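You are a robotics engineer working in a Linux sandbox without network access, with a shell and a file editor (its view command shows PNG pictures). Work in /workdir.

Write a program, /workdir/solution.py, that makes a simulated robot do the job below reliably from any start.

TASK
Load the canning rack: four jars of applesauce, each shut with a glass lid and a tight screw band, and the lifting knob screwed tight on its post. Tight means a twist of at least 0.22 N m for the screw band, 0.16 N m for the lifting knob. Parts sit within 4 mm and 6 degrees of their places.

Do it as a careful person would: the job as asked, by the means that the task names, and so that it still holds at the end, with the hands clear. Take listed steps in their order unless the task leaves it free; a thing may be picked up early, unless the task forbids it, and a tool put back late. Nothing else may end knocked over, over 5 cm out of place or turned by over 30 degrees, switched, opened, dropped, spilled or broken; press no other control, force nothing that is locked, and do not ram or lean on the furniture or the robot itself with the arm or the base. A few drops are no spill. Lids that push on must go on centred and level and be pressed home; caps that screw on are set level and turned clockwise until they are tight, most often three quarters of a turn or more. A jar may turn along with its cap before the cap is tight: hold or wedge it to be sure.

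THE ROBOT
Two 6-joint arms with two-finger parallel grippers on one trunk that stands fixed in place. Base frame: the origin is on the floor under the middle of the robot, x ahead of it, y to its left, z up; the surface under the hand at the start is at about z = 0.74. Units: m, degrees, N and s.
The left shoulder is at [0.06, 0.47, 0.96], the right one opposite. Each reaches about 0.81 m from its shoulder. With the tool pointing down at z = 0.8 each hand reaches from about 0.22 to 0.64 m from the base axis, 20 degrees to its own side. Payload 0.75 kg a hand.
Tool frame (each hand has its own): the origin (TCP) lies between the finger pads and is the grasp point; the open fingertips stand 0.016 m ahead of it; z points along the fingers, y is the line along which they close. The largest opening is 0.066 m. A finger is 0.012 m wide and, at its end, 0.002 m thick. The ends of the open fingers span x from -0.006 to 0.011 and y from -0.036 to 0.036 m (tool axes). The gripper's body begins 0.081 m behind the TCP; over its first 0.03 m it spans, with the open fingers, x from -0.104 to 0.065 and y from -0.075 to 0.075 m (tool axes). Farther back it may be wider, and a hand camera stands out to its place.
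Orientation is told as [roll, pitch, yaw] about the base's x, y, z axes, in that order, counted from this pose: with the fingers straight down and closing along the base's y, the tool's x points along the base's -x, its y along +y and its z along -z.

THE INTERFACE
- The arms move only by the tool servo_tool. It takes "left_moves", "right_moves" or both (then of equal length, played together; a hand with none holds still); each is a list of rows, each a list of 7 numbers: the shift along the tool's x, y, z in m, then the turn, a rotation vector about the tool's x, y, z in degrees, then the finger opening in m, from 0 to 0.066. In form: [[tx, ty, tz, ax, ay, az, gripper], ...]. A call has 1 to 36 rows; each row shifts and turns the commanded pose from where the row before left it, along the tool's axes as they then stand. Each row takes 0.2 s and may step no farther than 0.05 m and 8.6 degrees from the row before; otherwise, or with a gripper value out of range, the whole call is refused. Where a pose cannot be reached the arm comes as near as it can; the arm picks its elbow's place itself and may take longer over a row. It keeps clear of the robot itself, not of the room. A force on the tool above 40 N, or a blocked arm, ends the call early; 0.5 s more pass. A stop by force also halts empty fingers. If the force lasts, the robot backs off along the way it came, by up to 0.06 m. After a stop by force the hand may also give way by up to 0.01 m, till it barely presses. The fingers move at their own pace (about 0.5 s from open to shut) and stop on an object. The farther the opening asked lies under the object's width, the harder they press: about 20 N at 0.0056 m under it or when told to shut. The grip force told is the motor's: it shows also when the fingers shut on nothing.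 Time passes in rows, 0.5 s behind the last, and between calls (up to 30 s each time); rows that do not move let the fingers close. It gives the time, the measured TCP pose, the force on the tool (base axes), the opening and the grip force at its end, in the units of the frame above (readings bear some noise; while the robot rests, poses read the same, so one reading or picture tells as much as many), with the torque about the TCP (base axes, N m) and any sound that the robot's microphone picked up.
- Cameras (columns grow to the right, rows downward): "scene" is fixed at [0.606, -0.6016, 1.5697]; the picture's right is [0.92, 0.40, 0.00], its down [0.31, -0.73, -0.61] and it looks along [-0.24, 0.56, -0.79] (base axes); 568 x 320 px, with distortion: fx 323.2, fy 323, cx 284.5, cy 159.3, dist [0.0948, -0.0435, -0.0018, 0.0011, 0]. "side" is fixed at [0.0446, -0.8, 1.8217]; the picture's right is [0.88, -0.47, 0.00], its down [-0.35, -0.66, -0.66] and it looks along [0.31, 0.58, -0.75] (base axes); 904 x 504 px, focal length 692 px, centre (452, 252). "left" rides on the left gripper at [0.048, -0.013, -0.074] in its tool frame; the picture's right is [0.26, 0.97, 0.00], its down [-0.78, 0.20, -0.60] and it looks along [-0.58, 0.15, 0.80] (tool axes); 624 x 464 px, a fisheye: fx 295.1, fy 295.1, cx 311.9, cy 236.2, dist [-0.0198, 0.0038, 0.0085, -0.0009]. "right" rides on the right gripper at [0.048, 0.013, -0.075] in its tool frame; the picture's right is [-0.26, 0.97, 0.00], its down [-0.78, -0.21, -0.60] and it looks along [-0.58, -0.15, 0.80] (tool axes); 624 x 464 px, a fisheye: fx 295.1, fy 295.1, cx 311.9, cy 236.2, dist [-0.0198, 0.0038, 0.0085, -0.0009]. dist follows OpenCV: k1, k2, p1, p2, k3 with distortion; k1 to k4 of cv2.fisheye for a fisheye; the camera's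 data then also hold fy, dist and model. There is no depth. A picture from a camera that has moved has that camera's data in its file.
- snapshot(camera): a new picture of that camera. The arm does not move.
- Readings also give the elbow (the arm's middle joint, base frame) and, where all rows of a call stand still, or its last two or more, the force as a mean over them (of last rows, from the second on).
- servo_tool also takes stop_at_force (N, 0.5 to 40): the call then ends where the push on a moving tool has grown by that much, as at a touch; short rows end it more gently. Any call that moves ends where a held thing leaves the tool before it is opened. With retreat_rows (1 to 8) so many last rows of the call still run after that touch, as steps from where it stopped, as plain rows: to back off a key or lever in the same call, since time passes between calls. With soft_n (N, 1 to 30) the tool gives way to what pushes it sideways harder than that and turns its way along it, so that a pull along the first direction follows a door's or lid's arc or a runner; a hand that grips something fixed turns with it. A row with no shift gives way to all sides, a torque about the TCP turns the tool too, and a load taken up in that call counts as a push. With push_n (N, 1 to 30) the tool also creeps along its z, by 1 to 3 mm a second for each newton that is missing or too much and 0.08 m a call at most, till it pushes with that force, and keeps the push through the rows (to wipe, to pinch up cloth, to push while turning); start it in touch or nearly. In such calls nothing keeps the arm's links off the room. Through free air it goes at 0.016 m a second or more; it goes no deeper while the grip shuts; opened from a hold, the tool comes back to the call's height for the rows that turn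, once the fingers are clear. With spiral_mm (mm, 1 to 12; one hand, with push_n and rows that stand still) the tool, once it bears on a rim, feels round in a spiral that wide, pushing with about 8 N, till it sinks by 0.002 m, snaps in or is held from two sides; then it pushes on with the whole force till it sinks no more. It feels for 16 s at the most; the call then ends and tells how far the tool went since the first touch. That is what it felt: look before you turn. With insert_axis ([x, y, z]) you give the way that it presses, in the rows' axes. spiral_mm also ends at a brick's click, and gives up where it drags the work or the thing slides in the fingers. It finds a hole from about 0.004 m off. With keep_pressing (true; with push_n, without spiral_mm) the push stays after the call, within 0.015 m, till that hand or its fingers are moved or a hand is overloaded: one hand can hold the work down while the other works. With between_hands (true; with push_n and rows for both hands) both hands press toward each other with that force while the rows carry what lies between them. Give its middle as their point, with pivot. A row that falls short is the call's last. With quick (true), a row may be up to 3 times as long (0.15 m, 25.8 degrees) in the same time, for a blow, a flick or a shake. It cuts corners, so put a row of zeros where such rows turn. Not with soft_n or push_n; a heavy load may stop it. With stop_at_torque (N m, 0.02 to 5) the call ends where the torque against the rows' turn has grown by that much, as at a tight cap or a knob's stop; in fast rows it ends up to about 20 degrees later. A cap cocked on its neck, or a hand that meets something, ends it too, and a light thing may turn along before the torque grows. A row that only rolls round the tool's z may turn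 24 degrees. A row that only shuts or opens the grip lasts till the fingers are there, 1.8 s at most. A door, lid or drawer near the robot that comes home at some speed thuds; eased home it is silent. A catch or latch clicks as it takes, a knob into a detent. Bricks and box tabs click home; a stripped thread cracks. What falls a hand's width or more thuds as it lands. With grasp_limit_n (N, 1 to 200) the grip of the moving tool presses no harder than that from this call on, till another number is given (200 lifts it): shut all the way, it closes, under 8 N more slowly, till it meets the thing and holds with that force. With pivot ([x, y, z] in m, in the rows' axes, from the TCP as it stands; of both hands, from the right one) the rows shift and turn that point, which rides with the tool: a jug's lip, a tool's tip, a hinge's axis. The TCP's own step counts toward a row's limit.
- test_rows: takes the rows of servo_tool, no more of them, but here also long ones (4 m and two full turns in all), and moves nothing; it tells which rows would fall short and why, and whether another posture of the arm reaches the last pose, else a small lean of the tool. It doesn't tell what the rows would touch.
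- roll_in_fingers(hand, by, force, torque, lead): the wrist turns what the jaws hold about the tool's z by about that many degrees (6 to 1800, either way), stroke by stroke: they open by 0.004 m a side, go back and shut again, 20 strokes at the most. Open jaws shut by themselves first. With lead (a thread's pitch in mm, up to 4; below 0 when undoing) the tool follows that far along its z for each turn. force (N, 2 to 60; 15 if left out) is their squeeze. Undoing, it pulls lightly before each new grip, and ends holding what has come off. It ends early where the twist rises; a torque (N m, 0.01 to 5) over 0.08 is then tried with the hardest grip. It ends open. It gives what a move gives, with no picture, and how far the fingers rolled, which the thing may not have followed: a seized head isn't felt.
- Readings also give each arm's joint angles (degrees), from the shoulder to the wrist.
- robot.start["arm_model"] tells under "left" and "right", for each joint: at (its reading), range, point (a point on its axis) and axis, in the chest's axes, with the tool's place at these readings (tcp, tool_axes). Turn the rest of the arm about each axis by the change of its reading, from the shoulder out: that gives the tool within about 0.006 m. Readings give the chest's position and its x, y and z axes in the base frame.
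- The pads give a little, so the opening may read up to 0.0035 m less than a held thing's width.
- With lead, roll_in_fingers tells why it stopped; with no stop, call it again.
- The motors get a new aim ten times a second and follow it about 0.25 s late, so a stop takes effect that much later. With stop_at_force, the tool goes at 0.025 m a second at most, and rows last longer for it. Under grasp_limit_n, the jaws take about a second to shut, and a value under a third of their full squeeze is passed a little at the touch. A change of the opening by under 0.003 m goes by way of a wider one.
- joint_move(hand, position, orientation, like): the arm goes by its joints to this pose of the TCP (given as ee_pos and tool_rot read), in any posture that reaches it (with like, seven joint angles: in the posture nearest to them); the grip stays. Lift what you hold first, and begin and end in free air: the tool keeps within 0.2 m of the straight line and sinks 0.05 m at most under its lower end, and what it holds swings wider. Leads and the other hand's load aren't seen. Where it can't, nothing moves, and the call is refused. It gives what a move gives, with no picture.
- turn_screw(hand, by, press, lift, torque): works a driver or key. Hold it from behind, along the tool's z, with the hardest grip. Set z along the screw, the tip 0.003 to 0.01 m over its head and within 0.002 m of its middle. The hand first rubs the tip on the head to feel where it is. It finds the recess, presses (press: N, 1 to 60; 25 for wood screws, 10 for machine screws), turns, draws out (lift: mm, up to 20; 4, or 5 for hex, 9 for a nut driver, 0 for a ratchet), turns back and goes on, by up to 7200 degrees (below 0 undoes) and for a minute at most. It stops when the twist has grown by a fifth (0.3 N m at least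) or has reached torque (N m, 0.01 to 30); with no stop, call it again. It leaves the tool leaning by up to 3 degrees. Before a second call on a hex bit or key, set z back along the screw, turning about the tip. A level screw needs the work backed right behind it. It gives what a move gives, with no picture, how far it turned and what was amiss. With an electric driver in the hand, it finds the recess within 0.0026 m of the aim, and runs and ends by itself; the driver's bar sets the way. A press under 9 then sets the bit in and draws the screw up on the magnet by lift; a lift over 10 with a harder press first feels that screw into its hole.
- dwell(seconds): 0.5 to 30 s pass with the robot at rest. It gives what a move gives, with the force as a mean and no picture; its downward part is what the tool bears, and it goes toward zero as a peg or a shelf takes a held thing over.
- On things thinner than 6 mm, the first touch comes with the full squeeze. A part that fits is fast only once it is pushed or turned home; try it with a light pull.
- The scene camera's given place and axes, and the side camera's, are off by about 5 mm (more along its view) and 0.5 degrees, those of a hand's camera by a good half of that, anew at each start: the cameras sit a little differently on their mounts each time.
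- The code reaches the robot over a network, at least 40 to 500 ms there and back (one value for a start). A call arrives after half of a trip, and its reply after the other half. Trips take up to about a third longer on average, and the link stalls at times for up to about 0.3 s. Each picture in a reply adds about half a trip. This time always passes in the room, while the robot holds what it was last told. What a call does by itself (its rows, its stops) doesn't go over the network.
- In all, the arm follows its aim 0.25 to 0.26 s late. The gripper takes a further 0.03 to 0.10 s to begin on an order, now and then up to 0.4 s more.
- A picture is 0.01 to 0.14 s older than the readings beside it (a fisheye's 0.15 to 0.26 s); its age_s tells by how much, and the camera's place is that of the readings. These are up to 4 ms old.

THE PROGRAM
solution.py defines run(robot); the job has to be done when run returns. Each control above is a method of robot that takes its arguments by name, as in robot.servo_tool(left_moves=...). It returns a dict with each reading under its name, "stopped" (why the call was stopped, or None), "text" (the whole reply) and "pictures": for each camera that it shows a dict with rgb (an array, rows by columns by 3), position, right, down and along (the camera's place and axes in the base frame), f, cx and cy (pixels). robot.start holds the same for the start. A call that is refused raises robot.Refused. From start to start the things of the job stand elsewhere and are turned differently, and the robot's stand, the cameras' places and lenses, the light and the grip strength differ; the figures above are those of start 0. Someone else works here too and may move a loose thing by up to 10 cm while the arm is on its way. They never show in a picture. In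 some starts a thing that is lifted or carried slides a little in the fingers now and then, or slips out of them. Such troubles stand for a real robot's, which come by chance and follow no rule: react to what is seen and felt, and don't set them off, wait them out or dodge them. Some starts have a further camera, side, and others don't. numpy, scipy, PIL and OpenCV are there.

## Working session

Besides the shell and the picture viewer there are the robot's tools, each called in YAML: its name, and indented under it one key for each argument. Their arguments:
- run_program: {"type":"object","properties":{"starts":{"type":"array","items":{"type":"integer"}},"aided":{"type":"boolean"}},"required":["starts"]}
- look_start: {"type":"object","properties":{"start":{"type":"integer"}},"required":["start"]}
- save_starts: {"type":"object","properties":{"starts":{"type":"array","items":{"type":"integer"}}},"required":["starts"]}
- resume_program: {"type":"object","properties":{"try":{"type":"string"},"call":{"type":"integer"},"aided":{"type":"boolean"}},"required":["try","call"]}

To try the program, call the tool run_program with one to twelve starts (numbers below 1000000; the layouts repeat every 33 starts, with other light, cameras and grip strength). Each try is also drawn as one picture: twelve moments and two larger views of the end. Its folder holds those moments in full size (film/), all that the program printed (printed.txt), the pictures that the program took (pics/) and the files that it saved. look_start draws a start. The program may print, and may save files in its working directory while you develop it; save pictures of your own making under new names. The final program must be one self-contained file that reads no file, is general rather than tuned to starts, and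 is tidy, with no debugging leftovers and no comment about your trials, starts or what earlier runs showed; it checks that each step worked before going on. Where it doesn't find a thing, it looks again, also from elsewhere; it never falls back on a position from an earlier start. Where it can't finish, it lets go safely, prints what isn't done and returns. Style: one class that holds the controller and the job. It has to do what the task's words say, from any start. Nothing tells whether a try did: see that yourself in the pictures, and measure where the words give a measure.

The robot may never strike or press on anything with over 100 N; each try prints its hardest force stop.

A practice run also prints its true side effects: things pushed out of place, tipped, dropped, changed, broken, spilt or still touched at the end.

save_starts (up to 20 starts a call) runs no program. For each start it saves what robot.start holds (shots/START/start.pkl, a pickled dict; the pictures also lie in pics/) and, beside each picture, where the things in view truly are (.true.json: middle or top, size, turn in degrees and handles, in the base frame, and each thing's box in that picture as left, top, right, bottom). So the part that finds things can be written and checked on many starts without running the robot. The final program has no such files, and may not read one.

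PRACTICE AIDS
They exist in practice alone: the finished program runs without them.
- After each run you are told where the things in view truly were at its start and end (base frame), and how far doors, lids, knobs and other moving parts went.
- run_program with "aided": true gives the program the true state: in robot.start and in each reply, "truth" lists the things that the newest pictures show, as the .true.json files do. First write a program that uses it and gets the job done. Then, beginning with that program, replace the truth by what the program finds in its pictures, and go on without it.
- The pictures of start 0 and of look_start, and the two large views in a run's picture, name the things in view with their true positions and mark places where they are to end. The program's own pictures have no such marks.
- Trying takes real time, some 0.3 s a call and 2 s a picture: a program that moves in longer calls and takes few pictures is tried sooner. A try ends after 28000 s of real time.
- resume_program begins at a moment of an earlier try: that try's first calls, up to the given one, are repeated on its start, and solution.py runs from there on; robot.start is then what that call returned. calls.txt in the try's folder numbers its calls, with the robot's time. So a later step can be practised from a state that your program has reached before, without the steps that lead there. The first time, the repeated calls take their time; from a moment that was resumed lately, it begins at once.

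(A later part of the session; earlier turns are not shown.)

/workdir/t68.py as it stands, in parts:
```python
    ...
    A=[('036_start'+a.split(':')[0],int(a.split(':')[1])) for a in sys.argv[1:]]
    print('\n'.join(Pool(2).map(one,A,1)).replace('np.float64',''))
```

```bash
cd /workdir; for d in runs/037_*; do echo "== $d"; awk '/KNOCK|fallen \[\(|TRUE \[\(|TROUBLE|lift |STOP.*force|stand_up|lose/' $d/ev.txt | sed 's/array//g; s/np.float64//g' | cut -c1-210; done
```

```text
== runs/037_start198
  48   130  KNOCK jar left [0.4125 0.1125 0.74  ] 0.05999999999999999 90 60
  87   216   fallen [('jar', ([0.3814, 0.0866, 0.7681]), ([-0.65, -0.75, -0.04]))] TRUE [('preserving jar', [0.386, 0.088, 0.767], 92)]
  87   216  lift [0.3814 0.0866 0.7681] [-0.65 -0.75 -0.04] ('left', (0.0), ([ 0.48,  0.55, -0.68]), ([-67.,  71.,  49.,  42.,  86.,  51.]))
  87   216  stand_up jar[0.404 0.112 0.769] left
  94   250   lift [0.3814 0.0873 0.7717] [-0.7  -0.7   0.15] ('left', (0.1), ([ 0.53,  0.49, -0.69]), ([-67.,  67.,  56.,  44.,  80.,  49.]))
 135   349  KNOCK knob left [0.4625 0.1375 0.74  ] 0.09599999999999997 -135 -62
 175   437   fallen [('knob', ([0.5673, 0.1402, 0.7492]), ([-0.85, -0.14,  0.5 ]))] TRUE [('preserving jar', [0.386, 0.088, 0.767], 92), ('lifting knob', [0.565, 0.136, 0.757], 180)]
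 175   437  lift [0.5673 0.1402 0.7492] [-0.85 -0.14  0.5 ] ('left', (6.1), ([ 0.09, -0.04, -0.99]), ([-34.,  72.,  37.,   1.,  65., 134.]))
 175   437  stand_up knob[0.582 0.143 0.741] left
 182   470  TROUBLE the fallen knob cannot be taken
 220   545   fallen [] TRUE [('lifting knob', [0.565, 0.136, 0.757], 180)]
 377   915  KNOCK shut left [0.4125 0.0625 0.74  ] 0.05999999999999999 -135 -60
 416  1000   fallen [('shut', ([0.4159, 0.1076, 0.7697]), ([-0.98,  0.18,  0.03])), ('knob', ([0.5676, 0.1402, 0.7493]), ([-0.85, -0.05,  0.53]))] TRUE [('lifting knob', [0.565, 0.136, 0.757], 180), ('preservin
 416  1000  lift [0.4159 0.1076 0.7697] [-0.98  0.18  0.03] ('left', (24.0), ([ 0.14,  0.44, -0.89]), ([-57.,  63.,  56.,  22.,  80., 128.]))
 416  1000  stand_up shut[0.455 0.101 0.769] left
 425  1032   lift [0.4182 0.1075 0.7682] [-0.99  0.16  0.04] ('left', (21.9), ([ 0.03,  0.38, -0.92]), ([-54.,  63.,  54.,  15.,  80., 131.]))
 437  1073    lose jar[0.478 0.257 0.74 ]
 485  1170   fallen [('knob', ([0.5673, 0.1401, 0.7489]), ([-0.85, -0.07,  0.52]))] TRUE [('preserving jar', [0.306, 0.056, 0.839], 67), ('glass lid', [0.324, 0.029, 0.852], 67), ('screw band', [0.323, 0.03, 0.
 485  1170  lift [0.5673 0.1401 0.7489] [-0.85 -0.07  0.52] ('left', (6.7), ([ 0.23,  0.03, -0.97]), ([-37.,  68.,  45.,  11.,  57., 133.]))
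 485  1170  stand_up knob[0.582 0.141 0.74 ] left
 494  1210  TROUBLE the fallen knob cannot be taken
 532  1281   fallen [] TRUE [('lifting knob', [0.565, 0.136, 0.757], 180)]
== runs/037_start201
  48   128  KNOCK jar left [0.3625 0.1625 0.74  ] 0.05999999999999999 -120 60
  88   213   fallen [('jar', ([0.3723, 0.1666, 0.7691]), ([0.96, 0.27, 0.05]))] TRUE [('preserving jar', [0.371, 0.165, 0.768], 90)]
  88   213  lift [0.3723 0.1666 0.7691] [0.96 0.27 0.05] ('left', (5.3), ([-0.25, -0.22, -0.95]), ([-35.,  49.,  84., -23.,  55., -34.]))
  88   213  stand_up jar[0.34  0.158 0.767] left
  97   252   lift [0.3719 0.1664 0.7705] [ 0.97  0.25 -0.04] ('left', (6.7), ([-0.27, -0.15, -0.95]), ([-36.,  50.,  80., -19.,  59., -38.]))
 138   354  KNOCK knob left [0.3625 0.1875 0.74  ] 0.09599999999999997 -135 -72
 179   443   fallen [('knob', ([0.4009, 0.1906, 0.7554]), ([0.89, 0.2 , 0.4 ]))] TRUE [('preserving jar', [0.37, 0.165, 0.768], 90), ('lifting knob', [0.401, 0.19, 0.756], 69)]
 179   443  lift [0.4009 0.1906 0.7554] [0.89 0.2  0.4 ] ('left', (0.8), ([-0.17, -0.15, -0.97]), ([-32.,  50.,  81., -16.,  54., -32.]))
 179   443  stand_up knob[0.386 0.187 0.749] left
 188   481  TROUBLE the fallen knob cannot be taken
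 226   554   fallen [] TRUE [('lifting knob', [0.401, 0.19, 0.756], 69)]
 379   918  KNOCK shut right [ 0.5    -0.2125  0.74  ] 0.05999999999999999 105 -60
 418  1005   fallen [('shut', ([ 0.4689, -0.1939,  0.7702]), ([-0.84,  0.51,  0.21])), ('knob', ([0.4007, 0.1902, 0.7546]), ([0.86, 0.18, 0.47]))] TRUE [('lifting knob', [0.401, 0.19, 0.756], 69), ('glass lid',
 418  1005  lift [ 0.4689 -0.1939  0.7702] [-0.84  0.51  0.21] ('right', (0.1), ([ 0.58, -0.37, -0.73]), ([ 54.,  54.,  83., -55.,  56., -58.]))
 418  1005  stand_up shut[ 0.502 -0.214  0.762] right
 427  1036   lift [ 0.4723 -0.1941  0.7679] [-0.82  0.56  0.1 ] ('right', (0.2), ([ 0.39, -0.3 , -0.87]), ([ 49.,  53.,  78., -38.,  54., -73.]))
 451  1106  lift [0.4007 0.1902 0.7546] [0.86 0.18 0.47] ('left', (0.6), ([-0.11, -0.07, -0.99]), ([-35.,  49.,  81.,  -9.,  52., -40.]))
 451  1106  stand_up knob[0.386 0.187 0.747] left
 460  1124  TROUBLE the fallen knob cannot be taken
 498  1198   fallen [] TRUE [('glass lid', [0.45, -0.177, 0.768], 89), ('preserving jar', [0.479, -0.198, 0.768], 89), ('screw band', [0.451, -0.177, 0.768], 89), ('lifting knob', [0.401, 0.19, 0.756], 69)]
== runs/037_start205
  48   127  KNOCK jar left [0.3875 0.05   0.74  ] 0.05999999999999999 -75 60
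  87   213   fallen [('jar', ([0.4072, 0.0807, 0.769 ]), ([0.64, 0.76, 0.07]))] TRUE [('preserving jar', [0.405, 0.079, 0.768], 90)]
  87   213  lift [0.4072 0.0807 0.769 ] [0.64 0.76 0.07] ('left', (0.0), ([-0.33, -0.4 , -0.86]), ([-36.,  61.,  63., -35.,  63., -67.]))
  87   213  stand_up jar[0.385 0.055 0.767] left
  94   242   lift [0.4066 0.0794 0.7681] [ 0.67  0.73 -0.13] ('left', (1.1), ([-0.39, -0.57, -0.73]), ([-32.,  63.,  65., -49.,  65., -50.]))
 135   347  KNOCK knob left [0.4875 0.1875 0.74  ] 0.041999999999999996 -60 72
 174   432   fallen [] TRUE [('preserving jar', [0.406, 0.078, 0.768], 90), ('lifting knob', [0.49, 0.189, 0.781], 72)]
 179   461   lose jar[0.392 0.156 0.74 ]
 179   461   lose jar[0.392 0.156 0.74 ]
 179   461  TROUBLE the jar is not where it was
 217   534   fallen [('knob', ([ 0.6912, -0.347 ,  0.751 ]), ([-0.74,  0.  ,  0.67]))] TRUE []
 217   534  lift [ 0.6912 -0.347   0.751 ] [-0.74  0.    0.67] None
 237   600  lift [ 0.6912 -0.347   0.751 ] [-0.74  0.    0.67] None
 246   621  lift [ 0.6912 -0.347   0.751 ] [-0.74  0.    0.67] None
 253   636  TROUBLE stopped in row 11 (right hand): the held thing left the tool; the commanded pose is now the measured one
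 411  1001  KNOCK shut right [ 0.4625 -0.1125  0.74  ] 0.05999999999999999 90 60
 450  1088   fallen [('shut', ([ 0.499 , -0.1229,  0.7659]), ([ 0.61, -0.79, -0.06]))] TRUE [('glass lid', [0.517, -0.148, 0.768], 88), ('preserving jar', [0.496, -0.119, 0.768], 88), ('screw band', [0.516, -0.
 450  1088  lift [ 0.499  -0.1229  0.7659] [ 0.61 -0.79 -0.06] ('right', (20.8), ([ 0.25,  0.27, -0.93]), ([33., 55., 73., 10., 32., 79.]))
 450  1088  stand_up shut[ 0.475 -0.091  0.768] right
 457  1115   lift [ 0.4993 -0.1243  0.7682] [ 0.6  -0.8  -0.05] ('right', (12.0), ([-0.15,  0.65, -0.75]), ([21., 65., 60., 50., 60., 41.]))
== runs/037_start208
  46   124  KNOCK jar left [0.45 0.25 0.74] 0.05999999999999999 -105 60
  85   211   fallen [('jar', ([0.4628, 0.2633, 0.7669]), ([ 0.01,  1.  , -0.1 ]))] TRUE [('preserving jar', [0.464, 0.262, 0.768], 90)]
  85   211  lift [0.4628 0.2633 0.7669] [ 0.01  1.   -0.1 ] ('left', (2.4), ([-0.14, -0.65, -0.75]), ([ -9.,  52.,  87., -52.,  57., -64.]))
  85   211  stand_up jar[0.462 0.229 0.77 ] left
  92   245   lift [0.4635 0.2644 0.7688] [ 0.03  1.   -0.06] ('left', (2.0), ([-0.14, -0.61, -0.78]), ([ -9.,  52.,  87., -49.,  56., -66.]))
 134   351  KNOCK knob left [0.425  0.2125 0.74  ] 0.041999999999999996 60 72
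 174   438   fallen [('jar', ([ 0.3738, -0.5659,  0.7646]), ([-0.05,  1.  , -0.08]))] TRUE [('preserving jar', [0.463, 0.262, 0.768], 90), ('lifting knob', [0.426, 0.197, 0.758], 95)]
 174   438  lift [ 0.3738 -0.5659  0.7646] [-0.05  1.   -0.08] ('right', (0.4), ([ 0.09, -0.63, -0.77]), ([  8.,  39., 120., -66.,  44., -25.]))
 174   438  stand_up jar[ 0.375 -0.6    0.767] right
 183   478  TROUBLE the fallen jar cannot be taken
 223   554   fallen [] TRUE [('lifting knob', [0.426, 0.197, 0.758], 95)]
 390   962  KNOCK shut right [ 0.4625 -0.1875  0.74  ] 0.05999999999999999 75 -60
 429  1051   fallen [('shut', ([ 0.4653, -0.1713,  0.7657]), ([-0.25,  0.96, -0.13])), ('knob', ([0.4266, 0.1965, 0.7563]), ([-0.78, -0.63, -0.06]))] TRUE [('lifting knob', [0.426, 0.197, 0.758], 95), ('preserv
 429  1051  lift [ 0.4653 -0.1713  0.7657] [-0.25  0.96 -0.13] ('right', (1.6), ([ 0.24, -0.64, -0.73]), ([ 53.,  79.,  33., -35.,  94., -45.]))
 429  1051  stand_up shut[ 0.475 -0.209  0.771] right
 436  1080   lift [ 0.466  -0.172   0.7656] [-0.27  0.96 -0.04] ('right', (0.6), ([ 0.25, -0.56, -0.79]), ([ 52.,  72.,  43., -33.,  85., -43.]))
 460  1145  lift [0.4266 0.1965 0.7563] [-0.78 -0.63 -0.06] ('left', (8.9), ([ 0.41,  0.37, -0.84]), ([-53.,  53.,  84.,  42.,  55.,  60.]))
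 460  1145  stand_up knob[0.44  0.207 0.757] left
 469  1163   lift [0.4264 0.1973 0.7603] [-0.78 -0.61  0.13] ('left', (0.0), ([ 0.47,  0.39, -0.79]), ([-54.,  53.,  85.,  48.,  56.,  55.]))
== runs/037_start211
  46   129  KNOCK jar left [0.4375 0.2125 0.74  ] 0.07199999999999998 135 -60
  86   223   fallen [('jar', ([0.4238, 0.2382, 0.7685]), ([-0.31,  0.95,  0.1 ]))] TRUE [('preserving jar', [0.425, 0.236, 0.768], 90)]
  86   223  lift [0.4238 0.2382 0.7685] [-0.31  0.95  0.1 ] ('left', (0.0), ([ 0.2 , -0.66, -0.72]), ([-15.,  42., 113., -93.,  36., -39.]))
  86   223  stand_up jar[0.434 0.206 0.765] left
  93   259   lift [0.428  0.2241 0.7674] [ 0.3  -0.95  0.01] ('left', (10.1), ([-0.06,  0.41, -0.91]), ([-42.,  59.,  65.,  16.,  76.,  23.]))
 101   284    lose jar[0.51  0.126 0.74 ]
 101   284  TROUBLE the place is taken
 152   393   fallen [] TRUE [('preserving jar', [0.418, 0.197, 0.774], 180)]
 166   449  KNOCK knob left [0.35  0.225 0.74 ] 0.07799999999999999 135 -72
 206   546   fallen [('knob', ([0.3087, 0.169 , 0.7553]), ([-0.2 , -0.92,  0.34]))] TRUE [('preserving jar', [0.418, 0.197, 0.774], 180), ('lifting knob', [0.307, 0.169, 0.756], 71)]
 206   546  lift [0.3087 0.169  0.7553] [-0.2  -0.92  0.34] ('left', (13.2), ([ 0.17, -0.2 , -0.96]), ([-52.,  36., 110.,   2.,  18.,  45.]))
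 206   546  stand_up knob[0.312 0.185 0.75 ] left
 215   582   lift [0.3068 0.1695 0.7559] [-0.19 -0.92  0.33] ('left', (7.9), ([ 0.18,  0.49, -0.86]), ([-63.,  54.,  80.,  24.,  70.,  21.]))
 224   608    lose jar[0.51  0.125 0.74 ]
 275   718   lose lidded[ 0.609 -0.276  0.74 ]
 275   718   fallen [] TRUE [('preserving jar', [0.418, 0.197, 0.774], 180), ('lifting knob', [0.307, 0.169, 0.756], 71)]
 434  1119  KNOCK shut left [0.4125 0.1125 0.74  ] 0.05999999999999999 60 60
 473  1208   fallen [('shut', ([0.4179, 0.1185, 0.7647]), ([-0.95, -0.26, -0.17]))] TRUE [('preserving jar', [0.418, 0.197, 0.774], 180), ('glass lid', [0.389, 0.114, 0.767], 89), ('screw band', [0.39, 0.114, 0
 473  1208  lift [0.4179 0.1185 0.7647] [-0.95 -0.26 -0.17] ('left', (0.6), ([ 0.68,  0.2 , -0.71]), ([-65.,  56.,  85.,  62.,  52.,  55.]))
 473  1208  stand_up shut[0.456 0.129 0.772] left
 482  1246   lift [0.4175 0.1198 0.7672] [-0.98 -0.2   0.03] ('left', (0.0), ([ 0.61,  0.12, -0.79]), ([-62.,  50.,  89.,  58.,  44.,  61.]))
== runs/037_start214
  46   122  KNOCK jar left [0.525 0.2   0.74 ] 0.07799999999999999 -120 -60
  85   209   fallen [('jar', ([0.5283, 0.1359, 0.7656]), ([-0.79, -0.62, -0.04]))] TRUE [('preserving jar', [0.532, 0.138, 0.767], 92)]
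  85   209  lift [0.5283 0.1359 0.7656] [-0.79 -0.62 -0.04] ('left', (7.7), ([ 0.52,  0.2 , -0.83]), ([-47.,  63.,  61.,  42.,  51.,  66.]))
  85   209  stand_up jar[0.555 0.157 0.767] left
  92   244   lift [0.528  0.1372 0.7682] [-0.8  -0.6   0.01] ('left', (5.0), ([ 0.54,  0.23, -0.81]), ([-48.,  63.,  61.,  44.,  52.,  65.]))
 132   346  KNOCK knob left [0.3875 0.175  0.74  ] 0.08399999999999999 60 72
 171   429   fallen [('knob', ([0.426 , 0.2138, 0.7547]), ([-0.53, -0.79,  0.31]))] TRUE [('preserving jar', [0.531, 0.138, 0.767], 92), ('lifting knob', [0.426, 0.213, 0.756], 71)]
 171   429  lift [0.426  0.2138 0.7547] [-0.53 -0.79  0.31] None
 190   492  lift [0.426  0.2138 0.7547] [-0.53 -0.79  0.31] None
 199   511  lift [0.426  0.2138 0.7547] [-0.53 -0.79  0.31] None
 221   557  lift [0.426  0.2138 0.7547] [-0.53 -0.79  0.31] None
 236   584  lift [0.426  0.2138 0.7547] [-0.53 -0.79  0.31] None
 260   637  lift [0.426  0.2138 0.7547] [-0.53 -0.79  0.31] None
 308   758  lift [0.426  0.2138 0.7547] [-0.53 -0.79  0.31] None
 333   814  lift [0.426  0.2138 0.7547] [-0.53 -0.79  0.31] None
 343   838  TROUBLE the left hand has missed the jar
 347   844  lift [0.426  0.2138 0.7547] [-0.53 -0.79  0.31] ('left', (9.0), ([ 0.39,  0.46, -0.8 ]), ([-52.,  55.,  81.,  42.,  61.,  41.]))
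 347   844  stand_up knob[0.435 0.227 0.749] left
 350   848   lose jar[0.481 0.186 0.74 ]
 354   855   lift [0.426  0.2142 0.7558] [-0.55 -0.78  0.31] ('left', (8.1), ([ 0.39,  0.46, -0.8 ]), ([-52.,  54.,  82.,  43.,  60.,  42.]))
 394   950  KNOCK shut right [0.35   0.0875 0.74  ] 0.05999999999999999 -135 -30
 434  1036   fallen [('shut', ([0.3458, 0.0877, 0.7699]), ([ 0.31, -0.95,  0.11]))] TRUE [('lifting knob', [0.427, 0.213, 0.756], 72), ('preserving jar', [0.345, 0.096, 0.768], 89), ('glass lid', [0.354, 0.061,
 434  1036  lift [0.3458 0.0877 0.7699] [ 0.31 -0.95  0.11] ('right', (2.0), ([-0.09,  0.48, -0.87]), ([ 54.,  63.,  58.,  31.,  43., 104.]))
 434  1036  stand_up shut[0.334 0.125 0.766] right
 443  1072   lift [0.3455 0.0902 0.7679] [ 0.31 -0.95 -0.02] ('right', (5.3), ([-0.06,  0.6 , -0.8 ]), ([53., 61., 65., 47., 34., 86.]))
== runs/037_start217
  46   123  KNOCK jar left [0.4125 0.2375 0.74  ] 0.05999999999999999 -90 60
  85   210   fallen [('jar', ([0.421 , 0.2405, 0.769 ]), ([0.57, 0.82, 0.08]))] TRUE [('preserving jar', [0.418, 0.238, 0.768], 90)]
  85   210  lift [0.421  0.2405 0.769 ] [0.57 0.82 0.08] ('left', (0.0), ([-0.4 , -0.59, -0.7 ]), ([-13.,  56.,  81., -45.,  70., -42.]))
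  85   210  stand_up jar[0.402 0.213 0.766] left
  92   243   lift [0.4205 0.2411 0.7686] [ 0.57  0.82 -0.06] ('left', (0.0), ([-0.39, -0.57, -0.73]), ([-13.,  56.,  81., -43.,  69., -43.]))
 131   338  KNOCK knob left [0.4  0.25 0.74] 0.08999999999999997 -90 72
 170   424   fallen [('knob', ([ 0.6927, -0.2535,  0.7527]), ([-0.73,  0.02,  0.68]))] TRUE [('preserving jar', [0.419, 0.238, 0.768], 90), ('lifting knob', [0.4, 0.26, 0.758], 95)]
 170   424  lift [ 0.6927 -0.2535  0.7527] [-0.73  0.02  0.68] None
 177   456   lose jar[0.328 0.152 0.74 ]
 177   456  TROUBLE the jar has been moved
 215   528   lose lidded[0.342 0.072 0.74 ]
 215   528   fallen [] TRUE [('lifting knob', [0.4, 0.26, 0.758], 95)]
 361   883  KNOCK shut right [ 0.55   -0.2125  0.74  ] 0.05999999999999999 -60 60
 400   969   fallen [('shut', ([ 0.5416, -0.214 ,  0.7641]), ([-0.83,  0.56, -0.03])), ('knob', ([0.4024, 0.2608, 0.7562]), ([0.41, 0.89, 0.18]))] TRUE [('lifting knob', [0.4, 0.26, 0.758], 95), ('preserving ja
 400   969  lift [ 0.5416 -0.214   0.7641] [-0.83  0.56 -0.03] ('right', (7.1), ([ 0.42, -0.44, -0.79]), ([ 45.,  64.,  62., -43.,  63., -80.]))
 400   969  stand_up shut[ 0.574 -0.236  0.765] right
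 407   998   lift [ 0.538  -0.2139  0.7701] [-0.84  0.54  0.08] ('right', (2.1), ([ 0.46, -0.35, -0.81]), ([ 44.,  58.,  70., -44.,  55., -77.]))
 434  1064  lift [0.4024 0.2608 0.7562] [0.41 0.89 0.18] ('left', (0.5), ([-0.2 , -0.45, -0.87]), ([-15.,  46.,  96., -39.,  50., -51.]))
 434  1064  stand_up knob[0.395 0.246 0.753] left
 443  1083  TROUBLE the fallen knob cannot be taken
 481  1158   fallen [] TRUE [('preserving jar', [0.542, -0.217, 0.768], 88), ('glass lid', [0.513, -0.197, 0.768], 88), ('screw band', [0.514, -0.198, 0.769], 88), ('lifting knob', [0.4, 0.26, 0.758], 95)]
== runs/037_start220
  41   112  lose lid[0.474 0.234 0.744]
  44   117  lose jar[0.467 0.129 0.74 ]
  44   117  KNOCK FAILED Traceback (most recent call last):
  56   140  KNOCK knob left [0.375  0.0375 0.74  ] 0.08399999999999999 90 72
  95   226   fallen [] TRUE [('lifting knob', [0.378, 0.037, 0.823], 71)]
 251   604  KNOCK shut left [0.475 0.125 0.74 ] 0.05999999999999999 60 60
 290   691   fallen [('shut', ([0.4743, 0.1437, 0.7682]), ([-0.95, -0.29,  0.07]))] TRUE [('preserving jar', [0.482, 0.147, 0.768], 90), ('glass lid', [0.448, 0.137, 0.769], 90), ('screw band', [0.449, 0.137, 0
 290   691  lift [0.4743 0.1437 0.7682] [-0.95 -0.29  0.07] ('left', (4.0), ([ 0.37,  0.29, -0.88]), ([-52.,  57.,  69.,  34.,  59.,  95.]))
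 290   691  stand_up shut[0.512 0.155 0.766] left
 297   720   lift [0.4739 0.1445 0.7702] [-0.95 -0.31 -0.01] ('left', (5.0), ([ 0.35,  0.32, -0.88]), ([-52.,  58.,  66.,  32.,  62.,  95.]))
== runs/037_start223
  48   144  KNOCK jar left [0.4625 0.25   0.74  ] 0.05999999999999999 -75 60
  87   244   fallen [('jar', ([0.4484, 0.2765, 0.7669]), ([-0.01,  1.  , -0.08]))] TRUE [('preserving jar', [0.45, 0.274, 0.767], 92)]
  87   244  lift [0.4484 0.2765 0.7669] [-0.01  1.   -0.08] ('left', (0.0), ([ 0.01, -0.7 , -0.71]), ([ -6.,  48., 100., -67.,  50., -43.]))
  87   244  stand_up jar[0.449 0.243 0.77 ] left
  94   277   lift [0.4484 0.2768 0.7692] [ 0.    1.   -0.08] ('left', (0.0), ([-0.01, -0.7 , -0.72]), ([ -6.,  48.,  98., -64.,  51., -46.]))
 132   382  KNOCK knob left [0.4375 0.25   0.74  ] 0.041999999999999996 -60 72
 171   481   fallen [('knob', ([0.4431, 0.1942, 0.756 ]), ([0.16, 0.96, 0.21]))] TRUE [('preserving jar', [0.452, 0.273, 0.767], 92), ('lifting knob', [0.439, 0.198, 0.758], 95)]
 171   481  lift [0.4431 0.1942 0.756 ] [0.16 0.96 0.21] ('left', (7.2), ([-0.13, -0.6 , -0.79]), ([-19.,  52.,  88., -53.,  49., -61.]))
 171   481  stand_up knob[0.44  0.178 0.752] left
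 178   516  TROUBLE the fallen knob cannot be taken
 216   605   fallen [] TRUE [('lifting knob', [0.439, 0.198, 0.758], 95)]
 360   999  KNOCK shut left [0.4125 0.125  0.74  ] 0.05999999999999999 -75 -50
 399  1095   fallen [('shut', ([0.3974, 0.1141, 0.7698]), ([-0.53, -0.84,  0.04])), ('knob', ([0.4436, 0.1953, 0.7569]), ([0.14, 0.97, 0.18]))] TRUE [('lifting knob', [0.439, 0.198, 0.758], 95), ('glass lid', [
 399  1095  lift [0.3974 0.1141 0.7698] [-0.53 -0.84  0.04] ('left', (0.0), ([ 0.34,  0.51, -0.79]), ([-63.,  68.,  50.,  32.,  83.,  49.]))
 399  1095  stand_up shut[0.419 0.148 0.768] left
 408  1134   lift [0.3992 0.1159 0.768 ] [-0.51 -0.86 -0.05] ('left', (0.3), ([ 0.3 ,  0.54, -0.79]), ([-62.,  71.,  46.,  31.,  87.,  51.]))
 432  1202  lift [0.4436 0.1953 0.7569] [0.14 0.97 0.18] ('left', (7.8), ([-0.09, -0.56, -0.82]), ([-20.,  51.,  89., -51.,  46., -64.]))
 432  1202  stand_up knob[0.441 0.179 0.754] left
 439  1219  TROUBLE the fallen knob cannot be taken
 477  1307   fallen [] TRUE [('glass lid', [0.385, 0.088, 0.768], 90), ('preserving jar', [0.403, 0.119, 0.768], 90), ('screw band', [0.386, 0.089, 0.768], 90), ('lifting knob', [0.439, 0.198, 0.758], 95)]
== runs/037_start226
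  46   122  KNOCK jar left [0.475 0.25  0.74 ] 0.05999999999999999 120 60
  85   208   fallen [('jar', ([0.4641, 0.2292, 0.765 ]), ([ 0.03, -0.99, -0.15])), ('knob', ([ 0.6581, -0.3332,  0.7544]), ([-0.71,  0.12,  0.7 ]))] TRUE [('preserving jar', [0.463, 0.23, 0.768], 90)]
  85   208  lift [0.4641 0.2292 0.765 ] [ 0.03 -0.99 -0.15] ('left', (2.7), ([-0.04,  0.56, -0.83]), ([-41.,  68.,  50.,  23.,  88.,  40.]))
  85   208  stand_up jar[0.463 0.263 0.77 ] left
  92   238   lift [0.4635 0.2279 0.7669] [ 0.01 -1.    0.03] ('left', (0.0), ([-0.01,  0.55, -0.83]), ([-42.,  67.,  51.,  24.,  86.,  41.]))
 117   297  lift [ 0.6581 -0.3332  0.7544] [-0.71  0.12  0.7 ] None
 137   345  lift [ 0.6581 -0.3332  0.7544] [-0.71  0.12  0.7 ] None
 146   365  lift [ 0.6581 -0.3332  0.7544] [-0.71  0.12  0.7 ] None
 153   379  lift [ 0.6581 -0.3332  0.7544] [-0.71  0.12  0.7 ] None
 160   392  lift [ 0.6581 -0.3332  0.7544] [-0.71  0.12  0.7 ] None
 181   438  lift [ 0.6581 -0.3332  0.7544] [-0.71  0.12  0.7 ] None
 196   465  lift [ 0.6581 -0.3332  0.7544] [-0.71  0.12  0.7 ] None
 215   506  lift [ 0.6581 -0.3332  0.7544] [-0.71  0.12  0.7 ] None
 272   650  lift [ 0.6581 -0.3332  0.7544] [-0.71  0.12  0.7 ] None
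 299   710  lift [ 0.6581 -0.3332  0.7544] [-0.71  0.12  0.7 ] None
 304   721   lose jar[0.318 0.188 0.74 ]
 304   721   lose jar[0.318 0.188 0.74 ]
 304   721  TROUBLE the jar is not where it was
 342   790   lose lid[0.445 0.292 0.744]
 342   790   fallen [] TRUE [('preserving jar', [0.464, 0.229, 0.768], 90)]
 356   842  KNOCK knob left [0.375  0.1125 0.74  ] 0.06599999999999999 90 72
 395   923   fallen [] TRUE [('lifting knob', [0.462, 0.152, 0.757], 180)]
 405   965  KNOCK shut right [0.35  0.075 0.74 ] 0.05999999999999999 -150 -30
 445  1054   fallen [('shut', ([0.3441, 0.0717, 0.7676]), ([ 0.  , -1.  ,  0.06])), ('knob', ([ 0.6592, -0.3324,  0.7536]), ([-0.72,  0.02,  0.69]))] TRUE [('lifting knob', [0.462, 0.152, 0.757], 180), ('preser
 445  1054  lift [0.3441 0.0717 0.7676] [ 0.   -1.    0.06] ('right', (3.1), ([ 0.14,  0.53, -0.84]), ([ 57.,  55.,  76.,  30.,  20., 118.]))
 445  1054  stand_up shut[0.344 0.111 0.765] right
 454  1088   lift [0.3442 0.0725 0.7668] [ 0.01 -1.    0.  ] ('right', (4.4), ([ 0.17,  0.57, -0.8 ]), ([ 57.,  55.,  79.,  44.,  14., 103.]))
 464  1127    lose jar[0.405 0.209 0.74 ]
 464  1127    lose jar[0.293 0.247 0.74 ]
 513  1227   lose lid[0.452 0.287 0.743]
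 513  1227   fallen [('shut', ([0.3567, 0.0398, 0.7681]), ([-0.81, -0.58,  0.02])), ('knob', ([0.4683, 0.1529, 0.7455]), ([-0.84, -0.11,  0.53]))] TRUE [('preserving jar', [0.361, 0.044, 0.768], 90), ('glass li
 513  1227  lift [0.3567 0.0398 0.7681] [-0.81 -0.58  0.02] ('left', (0.1), ([ 0.51,  0.38, -0.78]), ([-73.,  70.,  48.,  37.,  80.,  59.]))
 513  1227  stand_up shut[0.389 0.063 0.768] left
 520  1255   lift [0.3582 0.0413 0.7647] [-0.81 -0.59 -0.01] ('left', (0.0), ([ 0.46,  0.36, -0.81]), ([-71.,  69.,  49.,  34.,  78.,  61.]))
 527  1279  TROUBLE stopped in row 11 (left hand): the held thing left the tool; the commanded pose is now the measured one
 565  1350   fallen [('knob', ([0.4682, 0.154 , 0.7469]), ([-0.87, -0.21,  0.45]))] TRUE [('preserving jar', [0.361, 0.044, 0.768], 90), ('glass lid', [0.333, 0.022, 0.768], 90), ('screw band', [0.334, 0.023, 0
 565  1350  lift [0.4682 0.154  0.7469] [-0.87 -0.21  0.45] None
 587  1415  lift [0.4682 0.154  0.7469] [-0.87 -0.21  0.45] None
 628  1513  lift [0.4682 0.154  0.7469] [-0.87 -0.21  0.45] None
 650  1561  lift [0.4682 0.154  0.7469] [-0.87 -0.21  0.45] None
 672  1609  lift [0.4682 0.154  0.7469] [-0.87 -0.21  0.45] None
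 693  1655  lift [0.4682 0.154  0.7469] [-0.87 -0.21  0.45] None
 708  1681  lift [0.4682 0.154  0.7469] [-0.87 -0.21  0.45] None
 729  1727  lift [0.4682 0.154  0.7469] [-0.87 -0.21  0.45] None
 777  1847  lift [0.4682 0.154  0.7469] [-0.87 -0.21  0.45] None
 799  1897  lift [0.4682 0.154  0.7469] [-0.87 -0.21  0.45] None
 802  1902   lose lid[0.462 0.288 0.744]
 856  2015   fallen [] TRUE [('lifting knob', [0.462, 0.152, 0.757], 180)]
== runs/037_start227
  48   129  KNOCK jar left [0.3875 0.075  0.74  ] 0.05999999999999999 75 60
  87   218   fallen [('jar', ([0.3519, 0.0548, 0.7683]), ([-0.88, -0.47,  0.04]))] TRUE [('preserving jar', [0.356, 0.056, 0.768], 90)]
  87   218  lift [0.3519 0.0548 0.7683] [-0.88 -0.47  0.04] ('left', (11.6), ([ 0.43,  0.5 , -0.75]), ([-69.,  71.,  46.,  36.,  86.,  79.]))
  87   218  stand_up jar[0.382 0.071 0.767] left
  94   251   lift [0.3513 0.0548 0.7706] [-0.87 -0.47  0.15] ('left', (9.1), ([ 0.32,  0.34, -0.88]), ([-66.,  63.,  56.,  27.,  74.,  79.]))
 104   282    lose jar[0.485 0.19  0.74 ]
 153   390   fallen [] TRUE [('preserving jar', [0.356, 0.056, 0.768], 90)]
 169   451  KNOCK knob left [0.4125 0.1    0.74  ] 0.08399999999999999 60 72
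 208   539   fallen [] TRUE [('lifting knob', [0.51, 0.118, 0.757], 180)]
 328   845  KNOCK shut right [ 0.375 -0.125  0.74 ] 0.05999999999999999 60 60
 367   932   fallen [('shut', ([ 0.3857, -0.1456,  0.7714]), ([ 0.34, -0.94,  0.06])), ('knob', ([0.5082, 0.1145, 0.7502]), ([0.19, 0.91, 0.37]))] TRUE [('lifting knob', [0.51, 0.118, 0.757], 180), ('preserving
 367   932  lift [ 0.3857 -0.1456  0.7714] [ 0.34 -0.94  0.06] ('right', (0.0), ([-0.19,  0.57, -0.8 ]), ([25., 48., 93., 52., 48., 56.]))
 367   932  stand_up shut[ 0.372 -0.108  0.769] right
 376   968   lift [ 0.3855 -0.1459  0.7745] [ 0.34 -0.93  0.12] ('right', (0.0), ([-0.23,  0.58, -0.78]), ([24., 48., 92., 52., 52., 58.]))
 401  1032  lift [0.5082 0.1145 0.7502] [0.19 0.91 0.37] ('left', (5.9), ([-0.04, -0.05, -1.  ]), ([ -36.,   70.,   41.,   -4.,   69., -113.]))
 401  1032  stand_up knob[0.505 0.099 0.744] left
 410  1052  TROUBLE the fallen knob cannot be taken
 448  1129   fallen [] TRUE [('preserving jar', [0.387, -0.137, 0.771], 83), ('glass lid', [0.4, -0.17, 0.776], 83), ('screw band', [0.399, -0.169, 0.775], 83), ('lifting knob', [0.51, 0.118, 0.757], 180)]
== runs/037_start230
  50   133  KNOCK jar left [0.4    0.1625 0.74  ] 0.05999999999999999 60 60
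  90   219   fallen [('jar', ([0.366 , 0.1608, 0.7694]), ([-0.96, -0.28,  0.08]))] TRUE [('preserving jar', [0.371, 0.161, 0.768], 88)]
  90   219  lift [0.366  0.1608 0.7694] [-0.96 -0.28  0.08] ('left', (0.1), ([ 0.67,  0.23, -0.7 ]), ([-66.,  49.,  99.,  65.,  51.,  47.]))
  90   219  stand_up jar[0.399 0.17  0.767] left
  97   252   lift [0.3665 0.1609 0.7697] [-0.95 -0.3   0.08] ('left', (0.0), ([ 0.68,  0.22, -0.7 ]), ([-66.,  48.,  99.,  66.,  51.,  44.]))
 139   355  KNOCK knob left [0.5875 0.25   0.74  ] 0.047999999999999994 -60 77
 178   440   fallen [('knob', ([0.5948, 0.2026, 0.7585]), ([ 0.15, -0.98, -0.11]))] TRUE [('preserving jar', [0.372, 0.159, 0.768], 88), ('lifting knob', [0.597, 0.2, 0.758], 95)]
 178   440  lift [0.5948 0.2026 0.7585] [ 0.15 -0.98 -0.11] None
 197   502  lift [0.5948 0.2026 0.7585] [ 0.15 -0.98 -0.11] None
 206   522  lift [0.5948 0.2026 0.7585] [ 0.15 -0.98 -0.11] None
 226   563  lift [0.5948 0.2026 0.7585] [ 0.15 -0.98 -0.11] None
 242   592  lift [0.5948 0.2026 0.7585] [ 0.15 -0.98 -0.11] None
 265   639  lift [0.5948 0.2026 0.7585] [ 0.15 -0.98 -0.11] None
 317   775  lift [0.5948 0.2026 0.7585] [ 0.15 -0.98 -0.11] None
 350   853  lift [0.5948 0.2026 0.7585] [ 0.15 -0.98 -0.11] None
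 369   894  lift [0.5948 0.2026 0.7585] [ 0.15 -0.98 -0.11] None
 378   913  lift [0.5948 0.2026 0.7585] [ 0.15 -0.98 -0.11] None
 396   950  lift [0.5948 0.2026 0.7585] [ 0.15 -0.98 -0.11] None
 411   976  lift [0.5948 0.2026 0.7585] [ 0.15 -0.98 -0.11] None
 433  1023  lift [0.5948 0.2026 0.7585] [ 0.15 -0.98 -0.11] None
 477  1131  lift [0.5948 0.2026 0.7585] [ 0.15 -0.98 -0.11] None
 507  1203  lift [0.5948 0.2026 0.7585] [ 0.15 -0.98 -0.11] None
 530  1255  lift [0.5948 0.2026 0.7585] [ 0.15 -0.98 -0.11] None
 539  1276  lift [0.5948 0.2026 0.7585] [ 0.15 -0.98 -0.11] None
 566  1334  lift [0.5948 0.2026 0.7585] [ 0.15 -0.98 -0.11] None
 581  1360  lift [0.5948 0.2026 0.7585] [ 0.15 -0.98 -0.11] None
 606  1413  lift [0.5948 0.2026 0.7585] [ 0.15 -0.98 -0.11] None
 666  1557  lift [0.5948 0.2026 0.7585] [ 0.15 -0.98 -0.11] None
 691  1610  lift [0.5948 0.2026 0.7585] [ 0.15 -0.98 -0.11] None
 725  1690  lift [0.5948 0.2026 0.7585] [ 0.15 -0.98 -0.11] ('left', (21.8), ([ 0.15,  0.13, -0.98]), ([-31.,  79.,  23.,  11.,  75.,  48.]))
 725  1690  stand_up knob[0.592 0.219 0.76 ] left
 732  1704   lift [0.5963 0.2031 0.7579] [ 0.1  -0.99 -0.07] ('left', (18.5), ([ 0.15,  0.08, -0.98]), ([-31.,  76.,  28.,   9.,  71.,  51.]))
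 772  1804  KNOCK shut right [ 0.4625 -0.25    0.74  ] 0.05999999999999999 -150 -40
 811  1889   fallen [('shut', ([ 0.4465, -0.2401,  0.7672]), ([-0.54, -0.84,  0.03]))] TRUE [('lifting knob', [0.599, 0.2, 0.759], 95), ('preserving jar', [0.452, -0.234, 0.768], 90), ('glass lid', [0.433, -0.2
 811  1889  lift [ 0.4465 -0.2401  0.7672] [-0.54 -0.84  0.03] ('right', (0.0), ([ 0.31,  0.45, -0.84]), ([ 20.,  37., 115.,  92.,  18.,  54.]))
 811  1889  stand_up shut[ 0.468 -0.207  0.766] right
 820  1924   lift [ 0.4466 -0.2406  0.7688] [-0.55 -0.84  0.01] ('right', (0.0), ([ 0.3 ,  0.48, -0.82]), ([ 19.,  38., 115.,  91.,  21.,  56.]))
```

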